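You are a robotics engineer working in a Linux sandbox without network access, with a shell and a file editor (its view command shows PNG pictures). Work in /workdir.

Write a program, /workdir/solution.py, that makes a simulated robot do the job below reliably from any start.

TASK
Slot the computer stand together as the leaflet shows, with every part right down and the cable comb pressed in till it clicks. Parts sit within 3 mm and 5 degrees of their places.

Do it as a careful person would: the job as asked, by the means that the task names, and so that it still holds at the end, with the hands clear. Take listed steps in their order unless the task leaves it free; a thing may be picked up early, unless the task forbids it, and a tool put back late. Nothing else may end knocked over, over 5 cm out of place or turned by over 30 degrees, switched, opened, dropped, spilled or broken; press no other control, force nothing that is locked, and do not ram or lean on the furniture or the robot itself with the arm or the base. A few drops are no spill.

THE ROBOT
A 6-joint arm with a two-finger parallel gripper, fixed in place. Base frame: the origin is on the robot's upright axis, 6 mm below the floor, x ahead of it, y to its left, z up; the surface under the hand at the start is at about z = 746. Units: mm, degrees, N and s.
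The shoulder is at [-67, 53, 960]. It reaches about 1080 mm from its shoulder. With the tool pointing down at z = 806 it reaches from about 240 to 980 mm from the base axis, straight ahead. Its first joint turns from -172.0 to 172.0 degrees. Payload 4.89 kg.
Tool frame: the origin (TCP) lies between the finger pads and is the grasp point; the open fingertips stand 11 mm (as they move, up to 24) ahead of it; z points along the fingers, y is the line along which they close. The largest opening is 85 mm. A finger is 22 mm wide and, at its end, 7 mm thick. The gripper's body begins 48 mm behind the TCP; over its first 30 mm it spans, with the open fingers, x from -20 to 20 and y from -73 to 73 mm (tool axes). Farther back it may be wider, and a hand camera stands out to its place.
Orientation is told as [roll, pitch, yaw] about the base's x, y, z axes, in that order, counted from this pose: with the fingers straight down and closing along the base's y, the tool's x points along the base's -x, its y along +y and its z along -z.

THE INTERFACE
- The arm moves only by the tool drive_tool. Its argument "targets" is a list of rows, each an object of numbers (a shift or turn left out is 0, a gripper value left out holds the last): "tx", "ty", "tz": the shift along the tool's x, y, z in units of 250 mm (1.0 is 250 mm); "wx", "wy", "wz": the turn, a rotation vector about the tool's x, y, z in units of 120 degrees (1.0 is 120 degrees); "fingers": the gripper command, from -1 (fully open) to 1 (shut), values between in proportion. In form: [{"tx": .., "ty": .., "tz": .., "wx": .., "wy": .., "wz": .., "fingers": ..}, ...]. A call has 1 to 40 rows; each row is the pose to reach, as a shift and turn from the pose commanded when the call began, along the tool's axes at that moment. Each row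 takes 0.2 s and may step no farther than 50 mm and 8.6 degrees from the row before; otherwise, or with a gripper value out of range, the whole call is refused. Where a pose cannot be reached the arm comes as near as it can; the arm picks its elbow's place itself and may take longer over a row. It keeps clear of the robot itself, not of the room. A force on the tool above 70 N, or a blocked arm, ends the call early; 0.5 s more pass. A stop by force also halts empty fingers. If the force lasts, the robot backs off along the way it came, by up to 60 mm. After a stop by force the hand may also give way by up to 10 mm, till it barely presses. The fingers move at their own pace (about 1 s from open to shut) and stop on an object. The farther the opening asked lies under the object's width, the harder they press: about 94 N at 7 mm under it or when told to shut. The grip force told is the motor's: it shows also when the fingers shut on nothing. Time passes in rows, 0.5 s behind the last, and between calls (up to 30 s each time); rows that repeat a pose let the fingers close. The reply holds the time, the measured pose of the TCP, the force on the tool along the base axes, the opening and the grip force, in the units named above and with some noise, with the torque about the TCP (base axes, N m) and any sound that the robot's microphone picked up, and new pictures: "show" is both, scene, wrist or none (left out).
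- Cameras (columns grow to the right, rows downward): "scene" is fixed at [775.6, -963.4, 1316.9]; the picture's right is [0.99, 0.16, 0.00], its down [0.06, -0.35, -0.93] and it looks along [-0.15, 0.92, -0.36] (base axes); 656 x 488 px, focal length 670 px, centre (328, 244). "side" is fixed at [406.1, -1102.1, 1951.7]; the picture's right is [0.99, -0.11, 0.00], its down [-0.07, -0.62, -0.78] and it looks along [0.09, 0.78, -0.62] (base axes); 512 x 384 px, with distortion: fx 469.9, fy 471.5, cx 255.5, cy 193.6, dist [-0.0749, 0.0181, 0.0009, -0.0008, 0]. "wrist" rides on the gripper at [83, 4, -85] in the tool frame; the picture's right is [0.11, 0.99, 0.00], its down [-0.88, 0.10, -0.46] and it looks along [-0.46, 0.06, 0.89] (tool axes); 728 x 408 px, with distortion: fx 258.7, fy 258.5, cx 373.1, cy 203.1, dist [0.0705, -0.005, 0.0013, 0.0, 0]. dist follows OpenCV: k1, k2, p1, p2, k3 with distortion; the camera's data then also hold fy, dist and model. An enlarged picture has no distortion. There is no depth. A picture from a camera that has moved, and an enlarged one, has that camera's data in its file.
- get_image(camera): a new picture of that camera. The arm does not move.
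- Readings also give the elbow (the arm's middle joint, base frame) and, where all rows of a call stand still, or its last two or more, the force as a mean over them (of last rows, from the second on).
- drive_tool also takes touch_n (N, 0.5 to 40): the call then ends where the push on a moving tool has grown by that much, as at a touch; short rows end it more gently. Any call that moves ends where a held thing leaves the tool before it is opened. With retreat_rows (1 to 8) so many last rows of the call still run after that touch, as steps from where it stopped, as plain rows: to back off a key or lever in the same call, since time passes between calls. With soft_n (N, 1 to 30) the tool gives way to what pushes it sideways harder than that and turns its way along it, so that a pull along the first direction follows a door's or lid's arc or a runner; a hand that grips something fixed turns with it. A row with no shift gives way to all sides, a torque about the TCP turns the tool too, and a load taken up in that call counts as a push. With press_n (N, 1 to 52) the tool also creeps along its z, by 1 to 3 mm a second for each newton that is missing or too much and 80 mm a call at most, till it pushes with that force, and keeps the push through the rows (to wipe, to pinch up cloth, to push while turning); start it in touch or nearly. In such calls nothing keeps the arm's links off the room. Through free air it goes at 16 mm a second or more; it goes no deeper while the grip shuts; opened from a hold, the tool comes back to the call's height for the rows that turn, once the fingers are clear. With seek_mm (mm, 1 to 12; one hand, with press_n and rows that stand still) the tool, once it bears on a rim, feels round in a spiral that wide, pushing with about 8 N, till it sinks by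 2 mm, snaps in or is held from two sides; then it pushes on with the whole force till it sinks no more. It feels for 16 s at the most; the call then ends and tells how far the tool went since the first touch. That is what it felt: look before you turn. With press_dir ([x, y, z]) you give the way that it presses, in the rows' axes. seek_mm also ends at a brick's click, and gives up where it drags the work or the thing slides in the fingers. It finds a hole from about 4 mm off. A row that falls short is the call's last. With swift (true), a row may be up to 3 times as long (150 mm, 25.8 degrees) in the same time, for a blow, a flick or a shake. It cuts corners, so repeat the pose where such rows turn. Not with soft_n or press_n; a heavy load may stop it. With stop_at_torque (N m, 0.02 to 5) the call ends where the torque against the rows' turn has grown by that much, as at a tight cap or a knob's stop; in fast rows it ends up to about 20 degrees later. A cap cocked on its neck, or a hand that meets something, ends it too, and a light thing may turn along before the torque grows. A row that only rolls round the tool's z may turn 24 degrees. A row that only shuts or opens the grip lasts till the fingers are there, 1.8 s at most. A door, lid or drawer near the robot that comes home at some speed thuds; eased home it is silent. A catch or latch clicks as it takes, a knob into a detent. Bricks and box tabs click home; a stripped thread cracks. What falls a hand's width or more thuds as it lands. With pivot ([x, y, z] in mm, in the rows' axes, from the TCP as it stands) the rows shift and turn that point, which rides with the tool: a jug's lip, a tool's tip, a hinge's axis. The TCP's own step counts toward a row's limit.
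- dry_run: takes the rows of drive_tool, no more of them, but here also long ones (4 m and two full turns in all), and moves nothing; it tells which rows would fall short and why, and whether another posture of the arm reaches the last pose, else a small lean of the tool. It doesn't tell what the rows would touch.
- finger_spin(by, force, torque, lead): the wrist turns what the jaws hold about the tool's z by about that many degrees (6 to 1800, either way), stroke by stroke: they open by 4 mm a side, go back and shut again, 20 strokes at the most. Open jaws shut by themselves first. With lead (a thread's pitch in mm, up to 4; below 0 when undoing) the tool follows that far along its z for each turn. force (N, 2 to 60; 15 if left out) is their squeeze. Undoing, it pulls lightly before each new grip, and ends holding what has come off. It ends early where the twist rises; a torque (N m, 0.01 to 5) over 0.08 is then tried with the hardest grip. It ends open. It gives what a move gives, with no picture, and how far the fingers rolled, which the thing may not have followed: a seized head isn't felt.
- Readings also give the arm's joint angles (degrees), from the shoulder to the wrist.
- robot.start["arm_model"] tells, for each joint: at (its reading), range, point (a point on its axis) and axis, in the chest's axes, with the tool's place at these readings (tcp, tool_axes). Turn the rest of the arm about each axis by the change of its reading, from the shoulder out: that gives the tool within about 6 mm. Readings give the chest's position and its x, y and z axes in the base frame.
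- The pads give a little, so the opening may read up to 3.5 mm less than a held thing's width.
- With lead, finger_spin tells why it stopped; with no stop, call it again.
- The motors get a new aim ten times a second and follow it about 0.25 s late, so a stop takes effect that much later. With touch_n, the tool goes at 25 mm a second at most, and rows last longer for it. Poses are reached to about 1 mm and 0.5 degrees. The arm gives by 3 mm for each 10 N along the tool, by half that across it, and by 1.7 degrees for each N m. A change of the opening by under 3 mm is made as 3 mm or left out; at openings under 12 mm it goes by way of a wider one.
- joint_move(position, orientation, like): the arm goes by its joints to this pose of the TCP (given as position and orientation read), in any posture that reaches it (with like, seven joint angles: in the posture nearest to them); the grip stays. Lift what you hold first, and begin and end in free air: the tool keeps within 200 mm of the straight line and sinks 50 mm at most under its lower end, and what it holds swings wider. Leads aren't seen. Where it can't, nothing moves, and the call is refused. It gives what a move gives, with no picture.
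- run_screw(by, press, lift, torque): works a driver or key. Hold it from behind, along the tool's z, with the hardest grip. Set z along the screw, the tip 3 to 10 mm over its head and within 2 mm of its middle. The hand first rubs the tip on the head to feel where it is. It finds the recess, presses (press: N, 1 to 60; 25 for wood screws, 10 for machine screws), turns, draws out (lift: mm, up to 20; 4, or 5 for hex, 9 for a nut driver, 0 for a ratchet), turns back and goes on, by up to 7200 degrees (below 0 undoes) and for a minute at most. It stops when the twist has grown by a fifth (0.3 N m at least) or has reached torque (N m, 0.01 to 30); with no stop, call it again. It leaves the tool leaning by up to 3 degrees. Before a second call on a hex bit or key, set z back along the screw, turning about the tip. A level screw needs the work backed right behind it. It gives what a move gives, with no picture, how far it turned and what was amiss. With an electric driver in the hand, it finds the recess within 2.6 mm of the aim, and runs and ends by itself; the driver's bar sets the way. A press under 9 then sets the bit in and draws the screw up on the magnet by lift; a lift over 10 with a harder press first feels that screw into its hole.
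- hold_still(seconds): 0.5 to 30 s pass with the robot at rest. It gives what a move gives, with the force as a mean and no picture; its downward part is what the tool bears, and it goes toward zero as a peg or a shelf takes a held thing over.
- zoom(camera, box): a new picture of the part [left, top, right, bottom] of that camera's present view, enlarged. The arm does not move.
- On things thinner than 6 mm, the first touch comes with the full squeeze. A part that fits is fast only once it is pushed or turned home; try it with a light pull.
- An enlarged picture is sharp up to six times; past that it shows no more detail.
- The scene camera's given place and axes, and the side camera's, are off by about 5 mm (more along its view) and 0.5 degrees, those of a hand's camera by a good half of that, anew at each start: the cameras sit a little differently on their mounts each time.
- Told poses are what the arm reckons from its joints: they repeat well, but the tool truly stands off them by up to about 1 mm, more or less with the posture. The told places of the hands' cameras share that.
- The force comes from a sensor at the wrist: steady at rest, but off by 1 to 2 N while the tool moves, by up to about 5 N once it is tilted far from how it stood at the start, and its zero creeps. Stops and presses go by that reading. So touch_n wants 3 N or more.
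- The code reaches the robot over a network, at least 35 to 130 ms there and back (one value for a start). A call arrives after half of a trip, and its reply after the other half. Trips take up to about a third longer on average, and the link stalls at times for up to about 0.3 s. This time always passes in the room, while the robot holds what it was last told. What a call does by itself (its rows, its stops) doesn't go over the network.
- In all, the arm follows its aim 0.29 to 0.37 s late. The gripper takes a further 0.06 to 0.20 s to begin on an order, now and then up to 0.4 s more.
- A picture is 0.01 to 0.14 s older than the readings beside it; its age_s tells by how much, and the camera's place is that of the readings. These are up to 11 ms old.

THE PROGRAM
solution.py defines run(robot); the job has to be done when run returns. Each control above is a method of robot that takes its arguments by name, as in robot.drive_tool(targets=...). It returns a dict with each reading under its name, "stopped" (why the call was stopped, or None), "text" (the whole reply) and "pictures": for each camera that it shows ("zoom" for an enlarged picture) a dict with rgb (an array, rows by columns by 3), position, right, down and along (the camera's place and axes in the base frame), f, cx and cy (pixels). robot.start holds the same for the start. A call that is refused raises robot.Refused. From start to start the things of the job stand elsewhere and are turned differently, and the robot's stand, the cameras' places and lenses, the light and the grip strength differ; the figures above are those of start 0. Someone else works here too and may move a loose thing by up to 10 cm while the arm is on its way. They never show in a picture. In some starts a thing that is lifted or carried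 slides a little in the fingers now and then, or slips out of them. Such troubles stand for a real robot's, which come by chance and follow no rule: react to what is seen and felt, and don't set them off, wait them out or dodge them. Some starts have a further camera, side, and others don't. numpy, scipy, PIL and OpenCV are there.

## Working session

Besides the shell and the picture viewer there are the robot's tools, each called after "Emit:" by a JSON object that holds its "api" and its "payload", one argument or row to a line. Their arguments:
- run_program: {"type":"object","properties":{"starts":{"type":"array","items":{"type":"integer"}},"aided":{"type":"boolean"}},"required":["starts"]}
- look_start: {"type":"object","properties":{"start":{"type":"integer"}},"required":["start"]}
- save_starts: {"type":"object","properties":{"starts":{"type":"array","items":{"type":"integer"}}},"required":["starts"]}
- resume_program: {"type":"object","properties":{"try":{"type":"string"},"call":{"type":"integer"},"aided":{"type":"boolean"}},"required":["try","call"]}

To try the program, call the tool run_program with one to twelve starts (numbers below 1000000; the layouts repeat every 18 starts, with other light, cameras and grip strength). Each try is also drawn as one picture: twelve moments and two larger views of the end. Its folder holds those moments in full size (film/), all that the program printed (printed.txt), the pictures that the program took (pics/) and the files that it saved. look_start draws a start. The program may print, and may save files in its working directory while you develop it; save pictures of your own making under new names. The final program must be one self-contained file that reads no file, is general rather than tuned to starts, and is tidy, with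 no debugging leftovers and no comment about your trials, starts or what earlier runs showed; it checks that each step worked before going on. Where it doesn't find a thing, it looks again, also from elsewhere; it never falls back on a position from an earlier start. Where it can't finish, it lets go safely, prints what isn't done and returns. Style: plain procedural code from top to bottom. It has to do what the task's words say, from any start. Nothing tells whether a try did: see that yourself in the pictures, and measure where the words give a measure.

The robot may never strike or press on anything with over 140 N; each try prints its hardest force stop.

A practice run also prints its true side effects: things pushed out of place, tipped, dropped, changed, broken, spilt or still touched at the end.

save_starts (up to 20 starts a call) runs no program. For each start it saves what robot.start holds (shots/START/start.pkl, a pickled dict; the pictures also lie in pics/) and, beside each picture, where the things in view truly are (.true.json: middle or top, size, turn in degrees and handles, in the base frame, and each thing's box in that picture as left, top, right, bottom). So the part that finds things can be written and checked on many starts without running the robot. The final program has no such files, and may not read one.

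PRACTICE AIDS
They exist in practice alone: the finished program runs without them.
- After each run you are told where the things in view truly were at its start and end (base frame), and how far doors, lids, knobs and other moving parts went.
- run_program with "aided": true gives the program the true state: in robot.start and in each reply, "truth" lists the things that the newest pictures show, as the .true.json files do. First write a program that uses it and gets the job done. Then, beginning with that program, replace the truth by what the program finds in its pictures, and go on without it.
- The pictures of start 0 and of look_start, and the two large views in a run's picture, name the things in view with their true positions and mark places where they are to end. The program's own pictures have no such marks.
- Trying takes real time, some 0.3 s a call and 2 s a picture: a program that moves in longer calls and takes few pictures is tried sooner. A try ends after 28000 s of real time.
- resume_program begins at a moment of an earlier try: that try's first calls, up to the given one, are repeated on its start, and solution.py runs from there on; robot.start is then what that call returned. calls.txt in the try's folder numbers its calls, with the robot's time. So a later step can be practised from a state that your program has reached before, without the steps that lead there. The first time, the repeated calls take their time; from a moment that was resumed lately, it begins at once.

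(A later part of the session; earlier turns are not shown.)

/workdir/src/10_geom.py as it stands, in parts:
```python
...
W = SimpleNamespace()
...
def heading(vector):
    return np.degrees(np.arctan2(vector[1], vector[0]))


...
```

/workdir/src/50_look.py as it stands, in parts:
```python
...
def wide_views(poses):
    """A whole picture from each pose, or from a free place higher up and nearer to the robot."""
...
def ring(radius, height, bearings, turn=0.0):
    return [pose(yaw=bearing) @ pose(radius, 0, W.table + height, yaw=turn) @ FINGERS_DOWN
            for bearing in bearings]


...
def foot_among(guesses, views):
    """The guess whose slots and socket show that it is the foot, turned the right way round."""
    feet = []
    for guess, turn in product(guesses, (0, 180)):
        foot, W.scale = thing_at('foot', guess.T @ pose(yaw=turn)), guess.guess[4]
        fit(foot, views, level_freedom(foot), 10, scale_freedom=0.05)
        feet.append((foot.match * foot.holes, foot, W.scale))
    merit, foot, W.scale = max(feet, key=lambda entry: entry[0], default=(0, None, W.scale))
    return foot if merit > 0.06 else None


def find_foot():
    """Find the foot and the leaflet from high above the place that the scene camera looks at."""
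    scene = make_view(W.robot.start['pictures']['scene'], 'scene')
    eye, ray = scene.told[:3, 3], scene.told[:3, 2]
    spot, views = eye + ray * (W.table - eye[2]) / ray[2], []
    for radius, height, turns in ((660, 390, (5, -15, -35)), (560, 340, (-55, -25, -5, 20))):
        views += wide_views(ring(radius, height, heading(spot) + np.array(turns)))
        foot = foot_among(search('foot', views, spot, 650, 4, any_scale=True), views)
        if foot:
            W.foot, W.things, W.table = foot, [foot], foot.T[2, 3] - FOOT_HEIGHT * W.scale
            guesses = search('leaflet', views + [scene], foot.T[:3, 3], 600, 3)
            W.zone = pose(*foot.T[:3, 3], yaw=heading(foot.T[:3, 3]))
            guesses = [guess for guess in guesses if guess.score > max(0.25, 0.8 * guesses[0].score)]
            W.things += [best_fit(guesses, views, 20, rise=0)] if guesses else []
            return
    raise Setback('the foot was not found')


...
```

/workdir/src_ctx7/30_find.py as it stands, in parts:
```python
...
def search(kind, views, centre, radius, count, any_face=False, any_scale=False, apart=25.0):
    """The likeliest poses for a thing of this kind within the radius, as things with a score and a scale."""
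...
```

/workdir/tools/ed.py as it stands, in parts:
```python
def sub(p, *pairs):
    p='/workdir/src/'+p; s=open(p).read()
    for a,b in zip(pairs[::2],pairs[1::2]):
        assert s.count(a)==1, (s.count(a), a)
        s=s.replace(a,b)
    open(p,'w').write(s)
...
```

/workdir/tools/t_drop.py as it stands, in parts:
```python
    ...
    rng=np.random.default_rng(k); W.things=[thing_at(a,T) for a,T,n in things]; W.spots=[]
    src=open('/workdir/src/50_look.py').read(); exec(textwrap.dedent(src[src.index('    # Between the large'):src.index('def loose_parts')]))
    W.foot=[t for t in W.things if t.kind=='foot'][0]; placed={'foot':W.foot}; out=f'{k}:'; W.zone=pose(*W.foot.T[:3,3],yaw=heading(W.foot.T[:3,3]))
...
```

View /workdir/v/a.png

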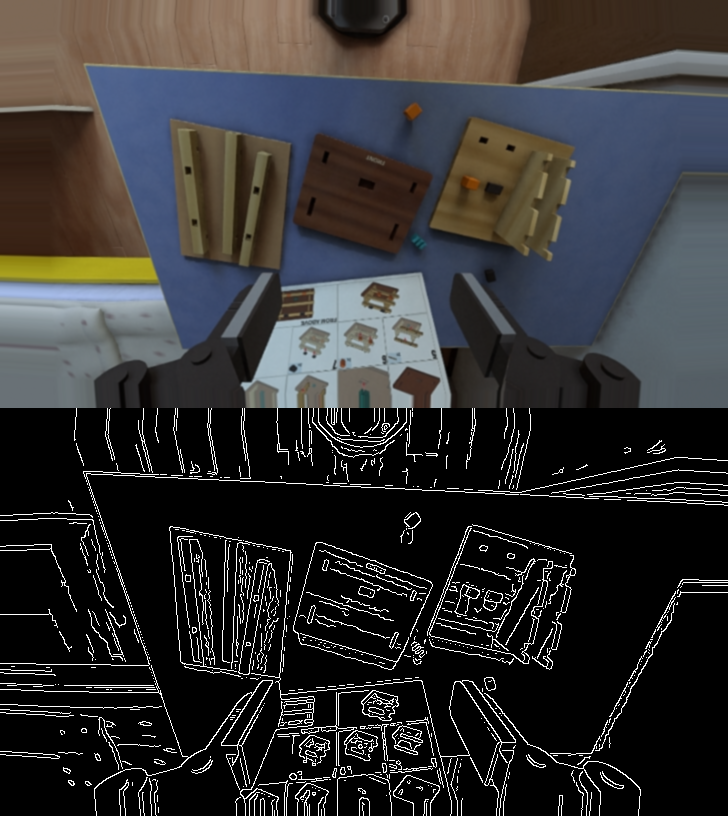

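```bash
cd /workdir; python3 - <<'E'
exec(open('tools/ed.py').read())
sub('50_look.py',
"""    for radius, height, turns in ((660, 390, (5, -15, -35)), (560, 340, (-55, -25, -5, 20))):
        views += wide_views(ring(radius, height, heading(spot) + np.array(turns)))
        foot = foot_among(search('foot', views, spot, 650, 4, any_scale=True), views)
""",
"""    for radius, height, turns in ((660, 390, (5, -15, -35)), (560, 340, (-55, -25, -5, 20)), (760, 300, (15, -5, -25))):
        views += wide_views(ring(radius, height, heading(spot) + np.array(turns)))
        guesses = []
        for W.table in W.table + np.array([-10, 10, 0]):
            guesses += search('foot', views, spot, 650, 3, any_scale=True)
        foot = foot_among(guesses, views)
""",
"merit > 0.06", "merit > 0.2")
sub('40_move.py', "742.0", "741.0")
E
f() { awk -v a=$2 -v b=$3 '$1>=a && $1<=b' runs/051_start$1/dbg.txt | grep -v "push\|fit_foot" | cut -c1-170| sed -E 's/ s0\.[0-9]+//; s/ +/ /g'; }; f 128 163 237; f 128 547 580;  f 120 417 476; sh tools/mv.sh 051_start128 183 192 120;  sh tools/mv.sh 051_start128 564 570 120
```

```text
170 measure cheek(277,667,804 l0 m0.80 h0.00 e0.66 true-0+1+1) -> True
170 plan cheek(277,667,804 l0 m0.80 h0.00 e0.66 true-0+1+1) -> grasp at <7,0,66.9> w8 o24 tw0 #0
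174 still_there cheek(277,668,804 l0 m0.77 h0.00 e0.59 true-0+0+1) -> True
188 measure_grip cheek(527,486,825 l0 m0.60 h0.00 e0.59 true-1+1-12) [ 8.7 -1. 85. ]
191 feel_down -> 12.6
193 sticks -> True
237 offset_of cheek(526,487,806 l0 m0.60 h0.00 e0.59 true-1+0-0) -> [ 0.1 -0.1 0.5 0. 0.2 -0.1]
237 install second cheek -> cheek(526,487,806 l0 m0.60 h0.00 e0.59 true-1+0-0) 3s
550 measure stop(387,566,770 l0 m0.79 true-0+0-0) -> True
550 plan stop(387,566,770 l0 m0.79 true-0+0-0) -> grasp at <0,-0,35.0> w19 o35 tw0 #1
552 still_there stop(387,566,770 l0 m0.88 true+0-0-0) -> True
563 measure_grip stop(596,510,860 l3 m0.70 true+2-2-2) [-0.6 1.2 33.5]
563 refit rail(636,475,802 l0 m0.93 h0.83 e0.90 true-1+0+1)
565 feel_down -> 11.5
566 sticks -> False
572 measure_grip stop(597,509,857 l0 m0.67 true+2-2-2) [-0.6 1.3 33.4]
572 refit rail(636,475,802 l0 m0.93 h0.83 e0.90 true-1+0+1)
574 feel_down -> 11.4
575 sticks -> False
577 feel_down -> 12.2
578 sticks -> False
580 feel_down -> 11.5
420 measure pad(373,311,755 l0 m0.91 true-0+0+1) -> True
420 plan pad(373,311,755 l0 m0.91 true-0+0+1) -> grasp at <0,0,31.5> w32 o48 tw0 #3
422 still_there pad(374,311,755 l0 m0.93 true-1+0+1) -> True
433 measure_grip pad(495,329,905 l1 m0.72 true+1-4-4) [-1.7 -5.4 25.4]
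433 refit rail(540,356,850 l0 m0.92 h0.83 e0.90 true+1+0+1)
435 feel_down -> 15.2
437 sticks -> True
476 lose pad(495,326,868 l0 m0.72 true+0+2+3)
476 !! offset_of Setback it did not stay in its seat
188 measure_grip 1 [520.5,480.7,865.7] [0.1,0.0,-131.5] F [0.6,0.1,-0.6] w 8.4 51.8 j7 166.2 []
189 feel_down 3 [520.6,481.2,863.2] [0.3,-0.1,-131.6] F [-1.0,-2.0,5.8] w 8.4 51.8 j7 166.3 []
190 feel_down 3 [520.8,481.0,861.7] [0.2,-0.1,-131.6] F [-0.9,-1.1,4.6] w 8.4 52.0 j7 166.3 []
191 feel_down 7 {'touch_n': 8} [520.9,481.3,858.8] [0.1,-0.2,-131.6] F [0.5,0.8,0.1] w 8.4 51.7 j7 166.3 ["stopped in ro
192 sticks 3 [520.8,481.5,863.5] [0.1,-0.1,-131.6] F [0.1,-0.1,-3.7] w 8.4 51.5 j7 166.3 []
564 feel_down 3 [596.9,508.0,860.5] [0.6,-3.9,-41.8] F [0.5,1.1,-1.3] w 18.9 51.9 j7 75.9 []
565 feel_down 6 {'touch_n': 8} [596.6,508.0,858.3] [0.6,-3.9,-41.8] F [0.6,0.8,-1.0] w 18.9 51.5 j7 75.9 ["stopped in ro
566 sticks 3 [596.7,508.0,863.8] [0.6,-3.9,-41.8] F [0.7,0.8,-1.7] w 18.9 52.4 j7 75.9 []
567 measure_seat 3 [596.6,508.0,881.4] [0.6,-3.9,-41.8] F [0.3,0.4,-1.7] w 18.9 51.3 j7 75.9 []
```

```bash
cd /workdir && wc -l src/*.py && ls runs | tail -30
```

```text
  269 src/10_geom.py
  204 src/20_see.py
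  225 src/30_find.py
  186 src/40_move.py
  292 src/50_look.py
  306 src/60_hold.py
  394 src/70_main.py
 1876 total
044_start102
045_start102
046_start102
047_start101
047_start102
047_start104
047_start110
047_start111
047_start112
047_start113
047_start114
047_start115
047_start116
047_start117
047_start118
048_start102
049_start102
050_start102
051_start101
051_start104
051_start119
051_start120
051_start121
051_start122
051_start123
051_start124
051_start125
051_start126
051_start127
051_start128
```

```bash
cd /workdir && cat src/10_geom.py src/20_see.py
```

```text
"""Slot the computer stand together: comb, cheeks, plain rail, slotted rails, front stops, rest pads.

Every thing is a set of convex blocks whose edges are matched to the pictures. Poses are 4 x 4
matrices in the base frame; units are mm, degrees and N.
"""
import re
from itertools import product
from types import SimpleNamespace

import cv2
import numpy as np
from scipy.spatial import ConvexHull, KDTree
from scipy.spatial.transform import Rotation

# What is known so far: the robot, the arm's pose, the cameras' errors, the kit's scale, the things.
W = SimpleNamespace()


class Setback(Exception):
    """A move did not do what it was meant to; the step can be tried again."""


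class GiveUp(Exception):
    """The step cannot be done."""


# ---------------------------------------------------------------- poses

def pose(x=0.0, y=0.0, z=0.0, roll=0.0, pitch=0.0, yaw=0.0):
    T = np.eye(4)
    T[:3, :3] = Rotation.from_euler('xyz', [roll, pitch, yaw], degrees=True).as_matrix()
    T[:3, 3] = x, y, z
    return T


def from_step(step):
    """The pose for a shift and a rotation vector in degrees."""
    T = np.eye(4)
    T[:3, :3] = Rotation.from_rotvec(step[3:], degrees=True).as_matrix()
    T[:3, 3] = step[:3]
    return T


def step_between(A, B):
    """The shift and rotation vector that lead from A to B, in the axes of A."""
    T = inv(A) @ B
    return np.r_[T[:3, 3], Rotation.from_matrix(T[:3, :3]).as_rotvec(degrees=True)]


def inv(T):
    return np.linalg.inv(T)


def apply(T, points):
    return np.asarray(points) @ T[:3, :3].T + T[:3, 3]


def norm(vectors):
    return np.linalg.norm(vectors, axis=-1)


def unit(vectors):
    return vectors / (norm(vectors)[..., None] + 1e-12)


def wrap(angle):
    return (angle + 180.0) % 360.0 - 180.0


def heading(vector):
    return np.degrees(np.arctan2(vector[1], vector[0]))


def raised(T, height):
    return pose(z=height) @ T


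def lean_of(T):
    """The angle between a thing's z and the vertical."""
    return np.degrees(np.arccos(np.clip(T[2, 2], -1, 1)))


FINGERS_DOWN = pose(pitch=180)


# ---------------------------------------------------------------- shapes

def block(x, y, z, top=0.0, bottom=0.0, side=0.0):
    """The corners of a box with chamfers at its top, its bottom and its upright edges."""
    corners = []
    for height, inset in ((z[0], bottom), (z[0] + bottom, 0), (z[1] - top, 0), (z[1], top)):
        for a, b in ((max(inset, side), inset), (inset, max(inset, side))):
            corners += product((x[0] + a, x[1] - a), (y[0] + b, y[1] - b), [height])
    return np.unique(np.array(corners, float), axis=0)


def plate(outline, half):
    """The corners of a plate with this outline in x and z."""
    return np.array([(x, y, z) for x, z in outline for y in (-half, half)], float)


def gap_to(solids, points):
    """How far each point is outside the solids at least (below 0 inside)."""
    return np.min([(points @ planes[:, :-1].T + planes[:, -1]).max(-1) for planes in solids], axis=0)


def shape(blocks, colour, holes=(), unseen=(), shortest=4.0, rounded=False, scaled=True, sways=False):
    """A model: its solids, points on its edges with their two faces, and points on its skin.

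    Holes are (x, y, half length, half width) in the plane z = 0. Unseen blocks give no edges.
    Of a rounded model only the outline shows as an edge. Of one that sways along x above z = 0,
    only the edges along x count there.
    """
    hulls = [ConvexHull(corners) for corners in [*blocks, *unseen]]
    solids = [np.unique(hull.equations.round(6), axis=0) for hull in hulls]
    lines, skin = [], []
    for index, hull in enumerate(hulls):
        for i, j in ((i, j) for i, near in enumerate(hull.neighbors) for j in near if i < j):
            faces = hull.equations[[i, j], :3]
            a, b = hull.points[np.intersect1d(hull.simplices[i], hull.simplices[j])]
            skin += list(np.linspace(a, b, 2 + int(norm(b - a) / (3.5 if norm(b - a) < 23 else 8))))
            if faces[0] @ faces[1] < 0.99 and index < len(blocks) and norm(b - a) >= shortest:
                lines.append((a, b, faces[0], faces[1], 0))
    for x, y, dx, dy in holes:
        rim = np.array([(x - dx, y - dy, 0), (x + dx, y - dy, 0), (x + dx, y + dy, 0), (x - dx, y + dy, 0)])
        lines += [(rim[k - 1], rim[k], (0, 0, 1), (0, 0, 1), 1) for k in range(4)]
    rows = []
    for a, b, face1, face2, hole in lines:
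        count = int(2 * np.sqrt(norm(b - a)))
        span = (b - a) / (count + 1)
        rows += [np.r_[a + span * (k + 1), span, face1, face2, hole] for k in range(count)]
    rows = np.array(rows).reshape(-1, 13)
    if sways:
        rows = rows[(rows[:, 2] < 8) | (np.abs(rows[:, 3]) > 2)]
    # Where two blocks join there is no edge: one of its faces lies against the other block.
    for own, other in ((6, 9), (9, 6)):
        face, beside = rows[:, own:own + 3], rows[:, other:other + 3]
        inward = -unit(beside - face * np.sum(face * beside, axis=1, keepdims=True))
        rows = rows[gap_to(solids, rows[:, :3] + 0.1 * face + 0.3 * inward) > 0]
    skin = np.unique(np.round(skin, 1), axis=0)
    return SimpleNamespace(
        solids=solids, hulls=hulls, skin=skin, colour=colour, rounded=rounded, scaled=scaled,
        middle=(skin.min(0) + skin.max(0)) / 2, radius=norm(np.ptp(skin, axis=0)) / 2,
        points=rows[:, :3], span=rows[:, 3:6], along=unit(rows[:, 3:6]), face1=rows[:, 6:9], face2=rows[:, 9:12],
        hole=rows[:, 12] > 0, end=(np.abs(rows[:, 3]) < 0.5) & (rows[:, 12] == 0))


# The kit at scale 1. Each part's x is its length, and it is gripped across its y. The plane z = 0 is
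# the top of the foot, the rack and a rail, the shoulder of a cheek, stop or pad, and the comb's sole.
FOOT_HEIGHT, RACK_HEIGHT, BOARD_HEIGHT = 17.0, 16.0, 8.0
CHEEK_X, SOCKET_Y, SOCKET_DEPTH, PEG_X = 95.0, -35.0, 6.0, 55.0
NOTCH_X, NOTCH_FLOOR, SLOPE = 68.0, 63.2, 0.342


def cheek_shape():
    blocks = [block((x - 10.4, x + 10.4), (-4.5, 4.5), (0, NOTCH_FLOOR + SLOPE * x))
              for x in (-NOTCH_X, 0, NOTCH_X)]
    for left, right in ((-92, -78.4), (-57.6, -10.4), (10.4, 57.6), (78.4, 92)):
        outline = []
        for x, inward in ((left, 1), (right, -1)):
            cut = 0.0 if abs(x) == 92 else 1.8
            rim = x + inward * cut
            outline += [(x, 0), (x, 75 + SLOPE * x - 1.3 * cut), (rim, 75 + SLOPE * rim)]
        blocks.append(plate(outline, 4.5))
    tabs = [block(x, (-4.5, 4.5), (-11, 0), bottom=2) for x in ((-72, -48), (28, 72))]
    return shape(blocks, 'wood', unseen=tabs)


def rail_shape():
    feet = [block(x, (-10, 10), (-24, -16), bottom=2) for x in ((-130, -99.7), (-90.3, 90.3), (99.7, 130))]
    blocks = [block((-130, 130), (-10, 10), (-16, 0))] + feet
    return shape(blocks, 'wood', holes=[(x, 0, 8.4, 5.4) for x in (-PEG_X, PEG_X)], shortest=5.5)


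def pegged_shape(half, height, colour):
    body = block((-half, half), (-10, 10), (0, height), 1.2, 1.2, 1.2)
    return shape([body, block((-8, 8), (-5, 5), (-10, 0), bottom=1.6)], colour, rounded=True)


def comb_shape():
    teeth = [block((x - 3.65, x + 3.65), (-9, 9), (12, 20), top=1) for x in (-12.35, 0, 12.35)]
    return shape([block((-16, 16), (-9, 9), (0, 12), bottom=1.6)] + teeth, 'teal', rounded=True)


def foot_shape(load=()):
    sides = [x for x in (-CHEEK_X, CHEEK_X) if all(abs(corners[:, 0].mean() - x) > 6 for corners in load)]
    slots = [(x, y, 4.9, half) for x in sides for y, half in ((-60, 12.4), (50, 22.4))]
    slab = block((-125, 125), (-100, 100), (-FOOT_HEIGHT, 0), side=5)
    return shape([slab, *load], 'wood', holes=slots + [(0, SOCKET_Y, 16.4, 9.4)], shortest=19, sways=True)


def leaflet_shape():
    sheet = plate([(0, 1.5), (2.6, 0), (154.6, 263.5), (152, 265)], 210)
    prop = plate([(20, 0), (193, 0), (193, 3), (120, 200)], 170)
    return shape([sheet], 'white', unseen=[prop], scaled=False)


SHAPES = {
    'foot': foot_shape(), 'cheek': cheek_shape(), 'rail': rail_shape(), 'comb': comb_shape(),
    'stop': pegged_shape(12, 30, 'orange'), 'pad': pegged_shape(16, 12, 'black'),
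    'rack': shape([block((-115, 115), (-120, 120), (-RACK_HEIGHT, 0), side=3)], 'wood', shortest=20),
    'leaflet': leaflet_shape(),
}
KIT = {'rack': 1, 'cheek': 2, 'rail': 3, 'stop': 2, 'comb': 1, 'pad': 2}


def fingertip(opening):
    """How far the fingertips stand ahead of the TCP; they swing on 57 mm links."""
    return np.sqrt(57.0 ** 2 - (opening / 2 - 6) ** 2) - 33.1


def hand_at(T, opening):
    """The gripper with its camera, as a thing."""
    kind = f'hand {opening:.0f}'
    if kind not in SHAPES:
        y, tip = round(opening) / 2, fingertip(opening)
        pad = block((-11, 11), (y, y + 7), (tip - 37, tip))
        back = np.r_[block((-8, 8), (y + 6, y + 12), (tip - 7, tip - 6)),
                     block((-8, 8), (y + 6, y + 14), (tip - 38, tip - 14))]
        links = np.r_[block((-15, 15), (y, y + 29), (tip - 46, tip - 37)),
                      block((-20, 20), (6, 58 + y / 3), (-80, -62 + y / 4))]
        body = np.r_[block((-20, 20), (-20, 20), (-49, -48)), block((-39, 39), (-42, 42), (-150, -80))]
        rest = [back, back * [1, -1, 1], links, links * [1, -1, 1], body,
                block((-64, -38), (-20, 20), (-145, -85)), block((-48, 48), (-48, 48), (-290, -150), side=25)]
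        SHAPES[kind] = shape([pad, pad * [1, -1, 1]], None, unseen=rest, scaled=False)
        camera = shape([block((-22, 32), (-22, 22), (-40, 12))], None).skin + W.mount[:3, 3]
        SHAPES[kind].skin = np.r_[SHAPES[kind].skin, camera]
    return thing_at(kind, T)


def thing_at(kind, T):
    return SimpleNamespace(kind=kind, shape=SHAPES[kind], T=T, score=0.0, match=0.0, holes=0.0, ends=0.0,
                           evidence=0.0, base=None, seat=None)


def scale_of(thing):
    return W.scale if thing.shape.scaled else 1.0


def to_room(thing, points):
    return apply(thing.T, np.asarray(points) * scale_of(thing))


def to_model(thing, points):
    return apply(inv(thing.T), points) / scale_of(thing)


def middle_of(thing):
    return to_room(thing, thing.shape.middle)


def turned(thing, turn):
    """A copy of the thing, turned about its middle by this rotation vector in its own axes."""
    middle = pose(*thing.shape.middle * scale_of(thing))
    return thing_at(thing.kind, thing.T @ middle @ from_step(np.r_[0, 0, 0, turn]) @ inv(middle))


def is_large(thing):
    return thing.shape.radius > 50


def is_plate(thing):
    return thing.kind in ('foot', 'rack')


def others(*things):
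    return [other for other in W.things if all(other is not thing for thing in things)]


# ---------------------------------------------------------------- pictures

def told_pose(picture):
    T = np.eye(4)
    axes = np.c_[picture['right'], picture['down'], picture['along']]
    T[:3, :3], T[:3, 3] = Rotation.from_matrix(axes).as_matrix(), picture['position']
    return T


def lens_of(picture):
    """The camera matrix, for pixels counted from the middle of the first one."""
    return np.array([[picture['f'], 0, picture['cx'] - 0.5],
                     [0, picture.get('fy', picture['f']), picture['cy'] - 0.5], [0, 0, 1]])


def make_view(picture, camera):
    """A picture without distortion, with its camera, its grain and the hand as it stood."""
    K, rgb = lens_of(picture), np.asarray(picture['rgb'], np.float32)
    # A much enlarged picture is shrunk again, which evens out its grain.
    shrink = 2 if K[0, 0] > 740 else 1
    rgb = cv2.resize(rgb, None, fx=1 / shrink, fy=1 / shrink, interpolation=cv2.INTER_AREA)
    K[:2] = (K[:2] + [0, 0, 0.5]) / shrink - [0, 0, 0.5]
    filled = np.ones(rgb.shape[:2], np.uint8)
    if picture.get('dist') is not None:
        maps = cv2.initUndistortRectifyMap(K, np.array(picture['dist'], float), None, K,
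                                           rgb.shape[1::-1], cv2.CV_32F)
        rgb = cv2.remap(rgb, *maps, cv2.INTER_CUBIC, borderMode=cv2.BORDER_REPLICATE)
        filled = cv2.remap(filled, *maps, cv2.INTER_NEAREST)
    filled = cv2.erode(filled, np.ones((9, 9), np.uint8), borderValue=0)
    rgb = cv2.GaussianBlur(rgb.clip(0, 255), (0, 0), 0.8)
    grain = max(0.4, float(np.median(norm(rgb[:, 2:] - rgb[:, :-2]))) / 2)
    return SimpleNamespace(rgb=rgb, filled=filled, K=K, told=told_pose(picture), camera=camera, grain=grain,
                           hand=hand_at(W.tool, W.opening), earlier=None)


def eye_of(view):
    return view.told @ W.camera_error[view.camera]


def pixel_index(view, pixels):
    """Rows and columns of these pixels, kept inside the picture."""
    return tuple((pixels[..., 1 - k].clip(0, view.filled.shape[k] - 1) + 0.5).astype(int) for k in (0, 1))


def project(view, points):
    """Pixels of these points, their places in the camera's axes, and whether the picture has them."""
    local = apply(inv(eye_of(view)), points)
    pixels = local[..., :2] / np.maximum(local[..., 2:], 1) * view.K.diagonal()[:2] + view.K[:2, 2]
    return pixels, local, (local[..., 2] > 20) & (view.filled[pixel_index(view, pixels)] > 0)


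def hidden(points, eye, things, swell):
    """Whether one of these things, swollen by so much, lies between the eye and each point."""
    covered = np.zeros(len(points), bool)
    for thing in things:
        starts, end = to_model(thing, points), to_model(thing, eye)
        for planes in thing.shape.solids:
            at_start = starts @ planes[:, :3].T + planes[:, 3] - swell
            change = planes[:, :3] @ end + planes[:, 3] - swell - at_start
            crossing = -at_start / np.where(change == 0, 1e-9, change)
            enters = np.where(change < 0, crossing, 0).max(1).clip(0)
            covered |= enters < np.where(change >= 0, crossing, 1).min(1).clip(None, 1)
    return covered


def edges_in_sight(thing, eye, blockers):
    """Which of a thing's edge points show from this eye."""
    model = thing.shape
    toward = unit(to_model(thing, eye) - model.points)
    front1, front2 = (np.sum(toward * face, axis=1) > 0.5 * model.hole for face in (model.face1, model.face2))
    shown = np.flatnonzero(front1 ^ front2 if model.rounded else front1 | front2)
    shown = shown[~hidden(to_room(thing, model.points[shown]), eye, [thing], -0.05)]
    points = to_room(thing, model.points[shown])
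    return shown[~hidden(points + 2.5 * unit(eye - points), eye, blockers, 0.7)]


def wide_view():
    return make_view(W.robot.get_image(camera='wrist')['pictures']['wrist'], 'wrist')


def zoomed_views(points, times, count, camera='wrist'):
    """Up to count enlarged pictures that together show as many of these points as they can."""
    lens = W.robot.start['pictures'][camera]
    eye = (W.tool @ W.mount if camera == 'wrist' else told_pose(lens)) @ W.camera_error[camera]
    local = apply(inv(eye), points)
    local = local[local[:, 2] > 0.6 * norm(local[:, :2])]
    if not len(local):
        return []
    distortion = np.zeros(5) if lens.get('dist') is None else np.array(lens['dist'], float)
    pixels = cv2.projectPoints(local, np.zeros(3), np.zeros(3), lens_of(lens), distortion)[0][:, 0]
    size = np.array(np.shape(lens['rgb'])[1::-1], float)
    pixels, half, views = pixels[np.all((pixels > 0) & (pixels < size), axis=1)], size / times / 2, []
    enough = 0.04 * len(pixels)
    centres = np.array(list(product(*np.linspace(half, size - half, 41).T)))
    while len(views) < count and len(pixels) > enough:
        reach = (np.abs(pixels - centres[:, None]) / half).max(-1)
        best = np.argmax(np.sum((reach < 0.95) * (2 - reach ** 4), axis=1))
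        if np.sum(reach[best] < 0.95) <= enough:
            break
        box = np.r_[centres[best] - half, centres[best] + half].clip(0, np.tile(size, 2))
        reply = W.robot.zoom(camera=camera, box=box.tolist())
        views.append(make_view(reply['pictures']['zoom'], camera))
        pixels = pixels[reach[best] >= 0.95]
    return views


# ---------------------------------------------------------------- fitting a model to pictures

def edge_offsets(thing, view, shown, reach):
    """Look across each shown edge, within about reach mm, for where the picture has it.

    Gives the offsets in mm (NaN where there is no edge), the size of a pixel there, the points,
    and the direction in which each offset is measured.
    """
    points = to_room(thing, thing.shape.points[shown])
    along = thing.shape.along[shown] @ thing.T[:3, :3].T
    across = unit(np.cross(along, points - eye_of(view)[:3, 3]))
    pixels = project(view, points)[0]
    tangent = unit(project(view, points + along)[0] - pixels)
    normal = tangent[:, ::-1] * [-1, 1]
    mm = 1 / np.sum((project(view, points + across)[0] - pixels) * normal, axis=1)
    width = np.maximum(reach / np.abs(mm), 2.0)
    steps = np.arange(-int(width.max()) - 3, int(width.max()) + 4)
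    line = pixels[:, None] + steps[:, None] * normal[:, None]
    profile = np.mean([cv2.remap(view.rgb, (line + k * tangent[:, None]).astype(np.float32), None,
                                 cv2.INTER_LINEAR, borderMode=cv2.BORDER_REPLICATE)
                       for k in (-2.4, -1.2, 0, 1.2, 2.4)], axis=0)
    slope = norm(profile[:, 2:] - profile[:, :-2]) / 2
    left, mid, right, steps = slope[:, :-2], slope[:, 1:-1], slope[:, 2:], steps[2:-2]
    peak = (mid >= left) & (mid > right) & (mid > 1.8 * view.grain + 0.004 * norm(profile[:, 2:-2]))
    merit = peak * (np.abs(steps) <= width[:, None]) * np.sqrt(mid) * np.exp(-(steps / width[:, None]) ** 2)
    best = np.arange(len(points)), merit.argmax(1)
    fraction = (left[best] - right[best]) / (2 * (left[best] - 2 * mid[best] + right[best]) - 1e-6)
    return np.where(merit[best] > 0, (steps[best[1]] + fraction) * mm, np.nan), np.abs(mm), points, across


def fit(thing, views, freedom, reach=4.0, camera_freedom=(0, 0), scale_freedom=0.0, blockers=None):
    """Move a thing's model onto its edges in the views; gives how well it matches (0 to 1).

    Also noted: how well its holes and its ends match, and the sum of the evidence for this pose.
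    Freedom says by how much it may be off along and about its own axes; the camera's place and
    turn and the kit's scale are fitted too where they are given freedom.
    """
    blockers = others(thing) if blockers is None else blockers
    spread = np.r_[freedom, np.repeat(camera_freedom, 3), scale_freedom] + 1e-6
    total, sighted = np.zeros(13), None
    thing.match, thing.holes, thing.ends, thing.evidence = 0.0, 0.0, 0.0, -np.inf
    for window in np.geomspace(reach, 0.7, 7):
        if sighted is None or np.abs(step_between(sighted, thing.T)).max() > 1.5:
            sighted = thing.T
            in_sight = [edges_in_sight(thing, eye_of(view)[:3, 3], blockers + [view.hand]) for view in views]
        rows = []
        for view, shown in zip(views, in_sight):
            shown = shown[project(view, to_room(thing, thing.shape.points[shown]))[2]]
            if len(shown):
                offset, mm, points, across = edge_offsets(thing, view, shown, window)
                effects = [sign * np.c_[across @ T[:3, :3],
                                        np.radians(np.cross(points - T[:3, 3], across)) @ T[:3, :3]]
                           for sign, T in ((1, thing.T), (-1, eye_of(view)))]
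                growth = np.sum((points - thing.T[:3, 3]) * across, axis=1)
                rows.append(np.c_[effects[0], effects[1], growth, offset, mm, thing.shape.hole[shown],
                                  thing.shape.end[shown]])
        if sum(map(len, rows)) < 12:
            return 0.0
        rows = np.concatenate(rows)
        found = ~np.isnan(rows[:, 13])
        effect, offset, mm, hole = rows[:, :13], np.nan_to_num(rows[:, 13]), rows[:, 14], rows[:, 15] > 0
        change = np.zeros(13)
        for tolerance in (0.6, 0.4, 0.25, 0.25):
            miss = (offset - effect @ change) / np.maximum(tolerance * window, 0.5 * mm)
            weight = found / (1 + miss ** 2) ** 2 / (0.3 ** 2 + mm ** 2)
            change = np.linalg.solve(effect.T * weight @ effect + np.diag(spread ** -2),
                                     effect.T @ (weight * offset) - total / spread ** 2)
        total += change
        thing.T = thing.T @ from_step(change[:6])
        W.camera_error[views[0].camera] = W.camera_error[views[0].camera] @ from_step(change[6:12])
        W.scale *= 1 + change[12]
    agrees = found * np.exp(-((offset - effect @ change) / (0.45 + 0.5 * mm)) ** 2)
    thing.match = agrees[~hole].sum() / (np.sum(~hole) + 3)
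    thing.holes = agrees[hole].sum() / (np.sum(hole) + 3)
    thing.ends = (agrees @ rows[:, 16] + 1) / (rows[:, 16].sum() + 2)
    # A tilted pose needs more proof than a level one. A rail's ends and notches tell the most.
    doubt = 0.6 + 0.08 * (np.abs(thing.T[2, :3]).max() < 0.9999) - 0.3 * rows[:, 16] * (thing.kind == 'rail')
    thing.evidence = np.sum((agrees - doubt)[~hole]) + max(0, np.sum(agrees[hole] - 0.35))
    return thing.match


def level_freedom(thing, shift=10.0, rise=10.0, turn=10.0, tip=0.0):
    """Freedom in a thing's own axes for sliding, rising, turning about the vertical and tipping."""
    upright = thing.T[2, :3] ** 2
    upright = np.where(upright < 0.02, 0, np.where(upright > 0.98, 1, upright))
    return np.r_[shift + (rise - shift) * upright, tip + (turn - tip) * upright]


def close_views(thing, count):
    """Enlarged pictures of a thing from where the hand is, as large as count of them allow."""
    eye = W.tool @ W.mount
    shown = edges_in_sight(thing, eye[:3, 3], others(thing) + [hand_at(W.tool, W.opening)])
    shown = np.repeat(shown, 1 + 5 * thing.shape.end[shown] * (thing.kind == 'rail'))
    distance = norm(middle_of(thing) - eye[:3, 3])
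    times = np.clip(0.8 * count ** 0.75 * distance / (thing.shape.radius + 12), 1.7, 5)
    return zoomed_views(to_room(thing, thing.shape.points[shown]), times, count)
```

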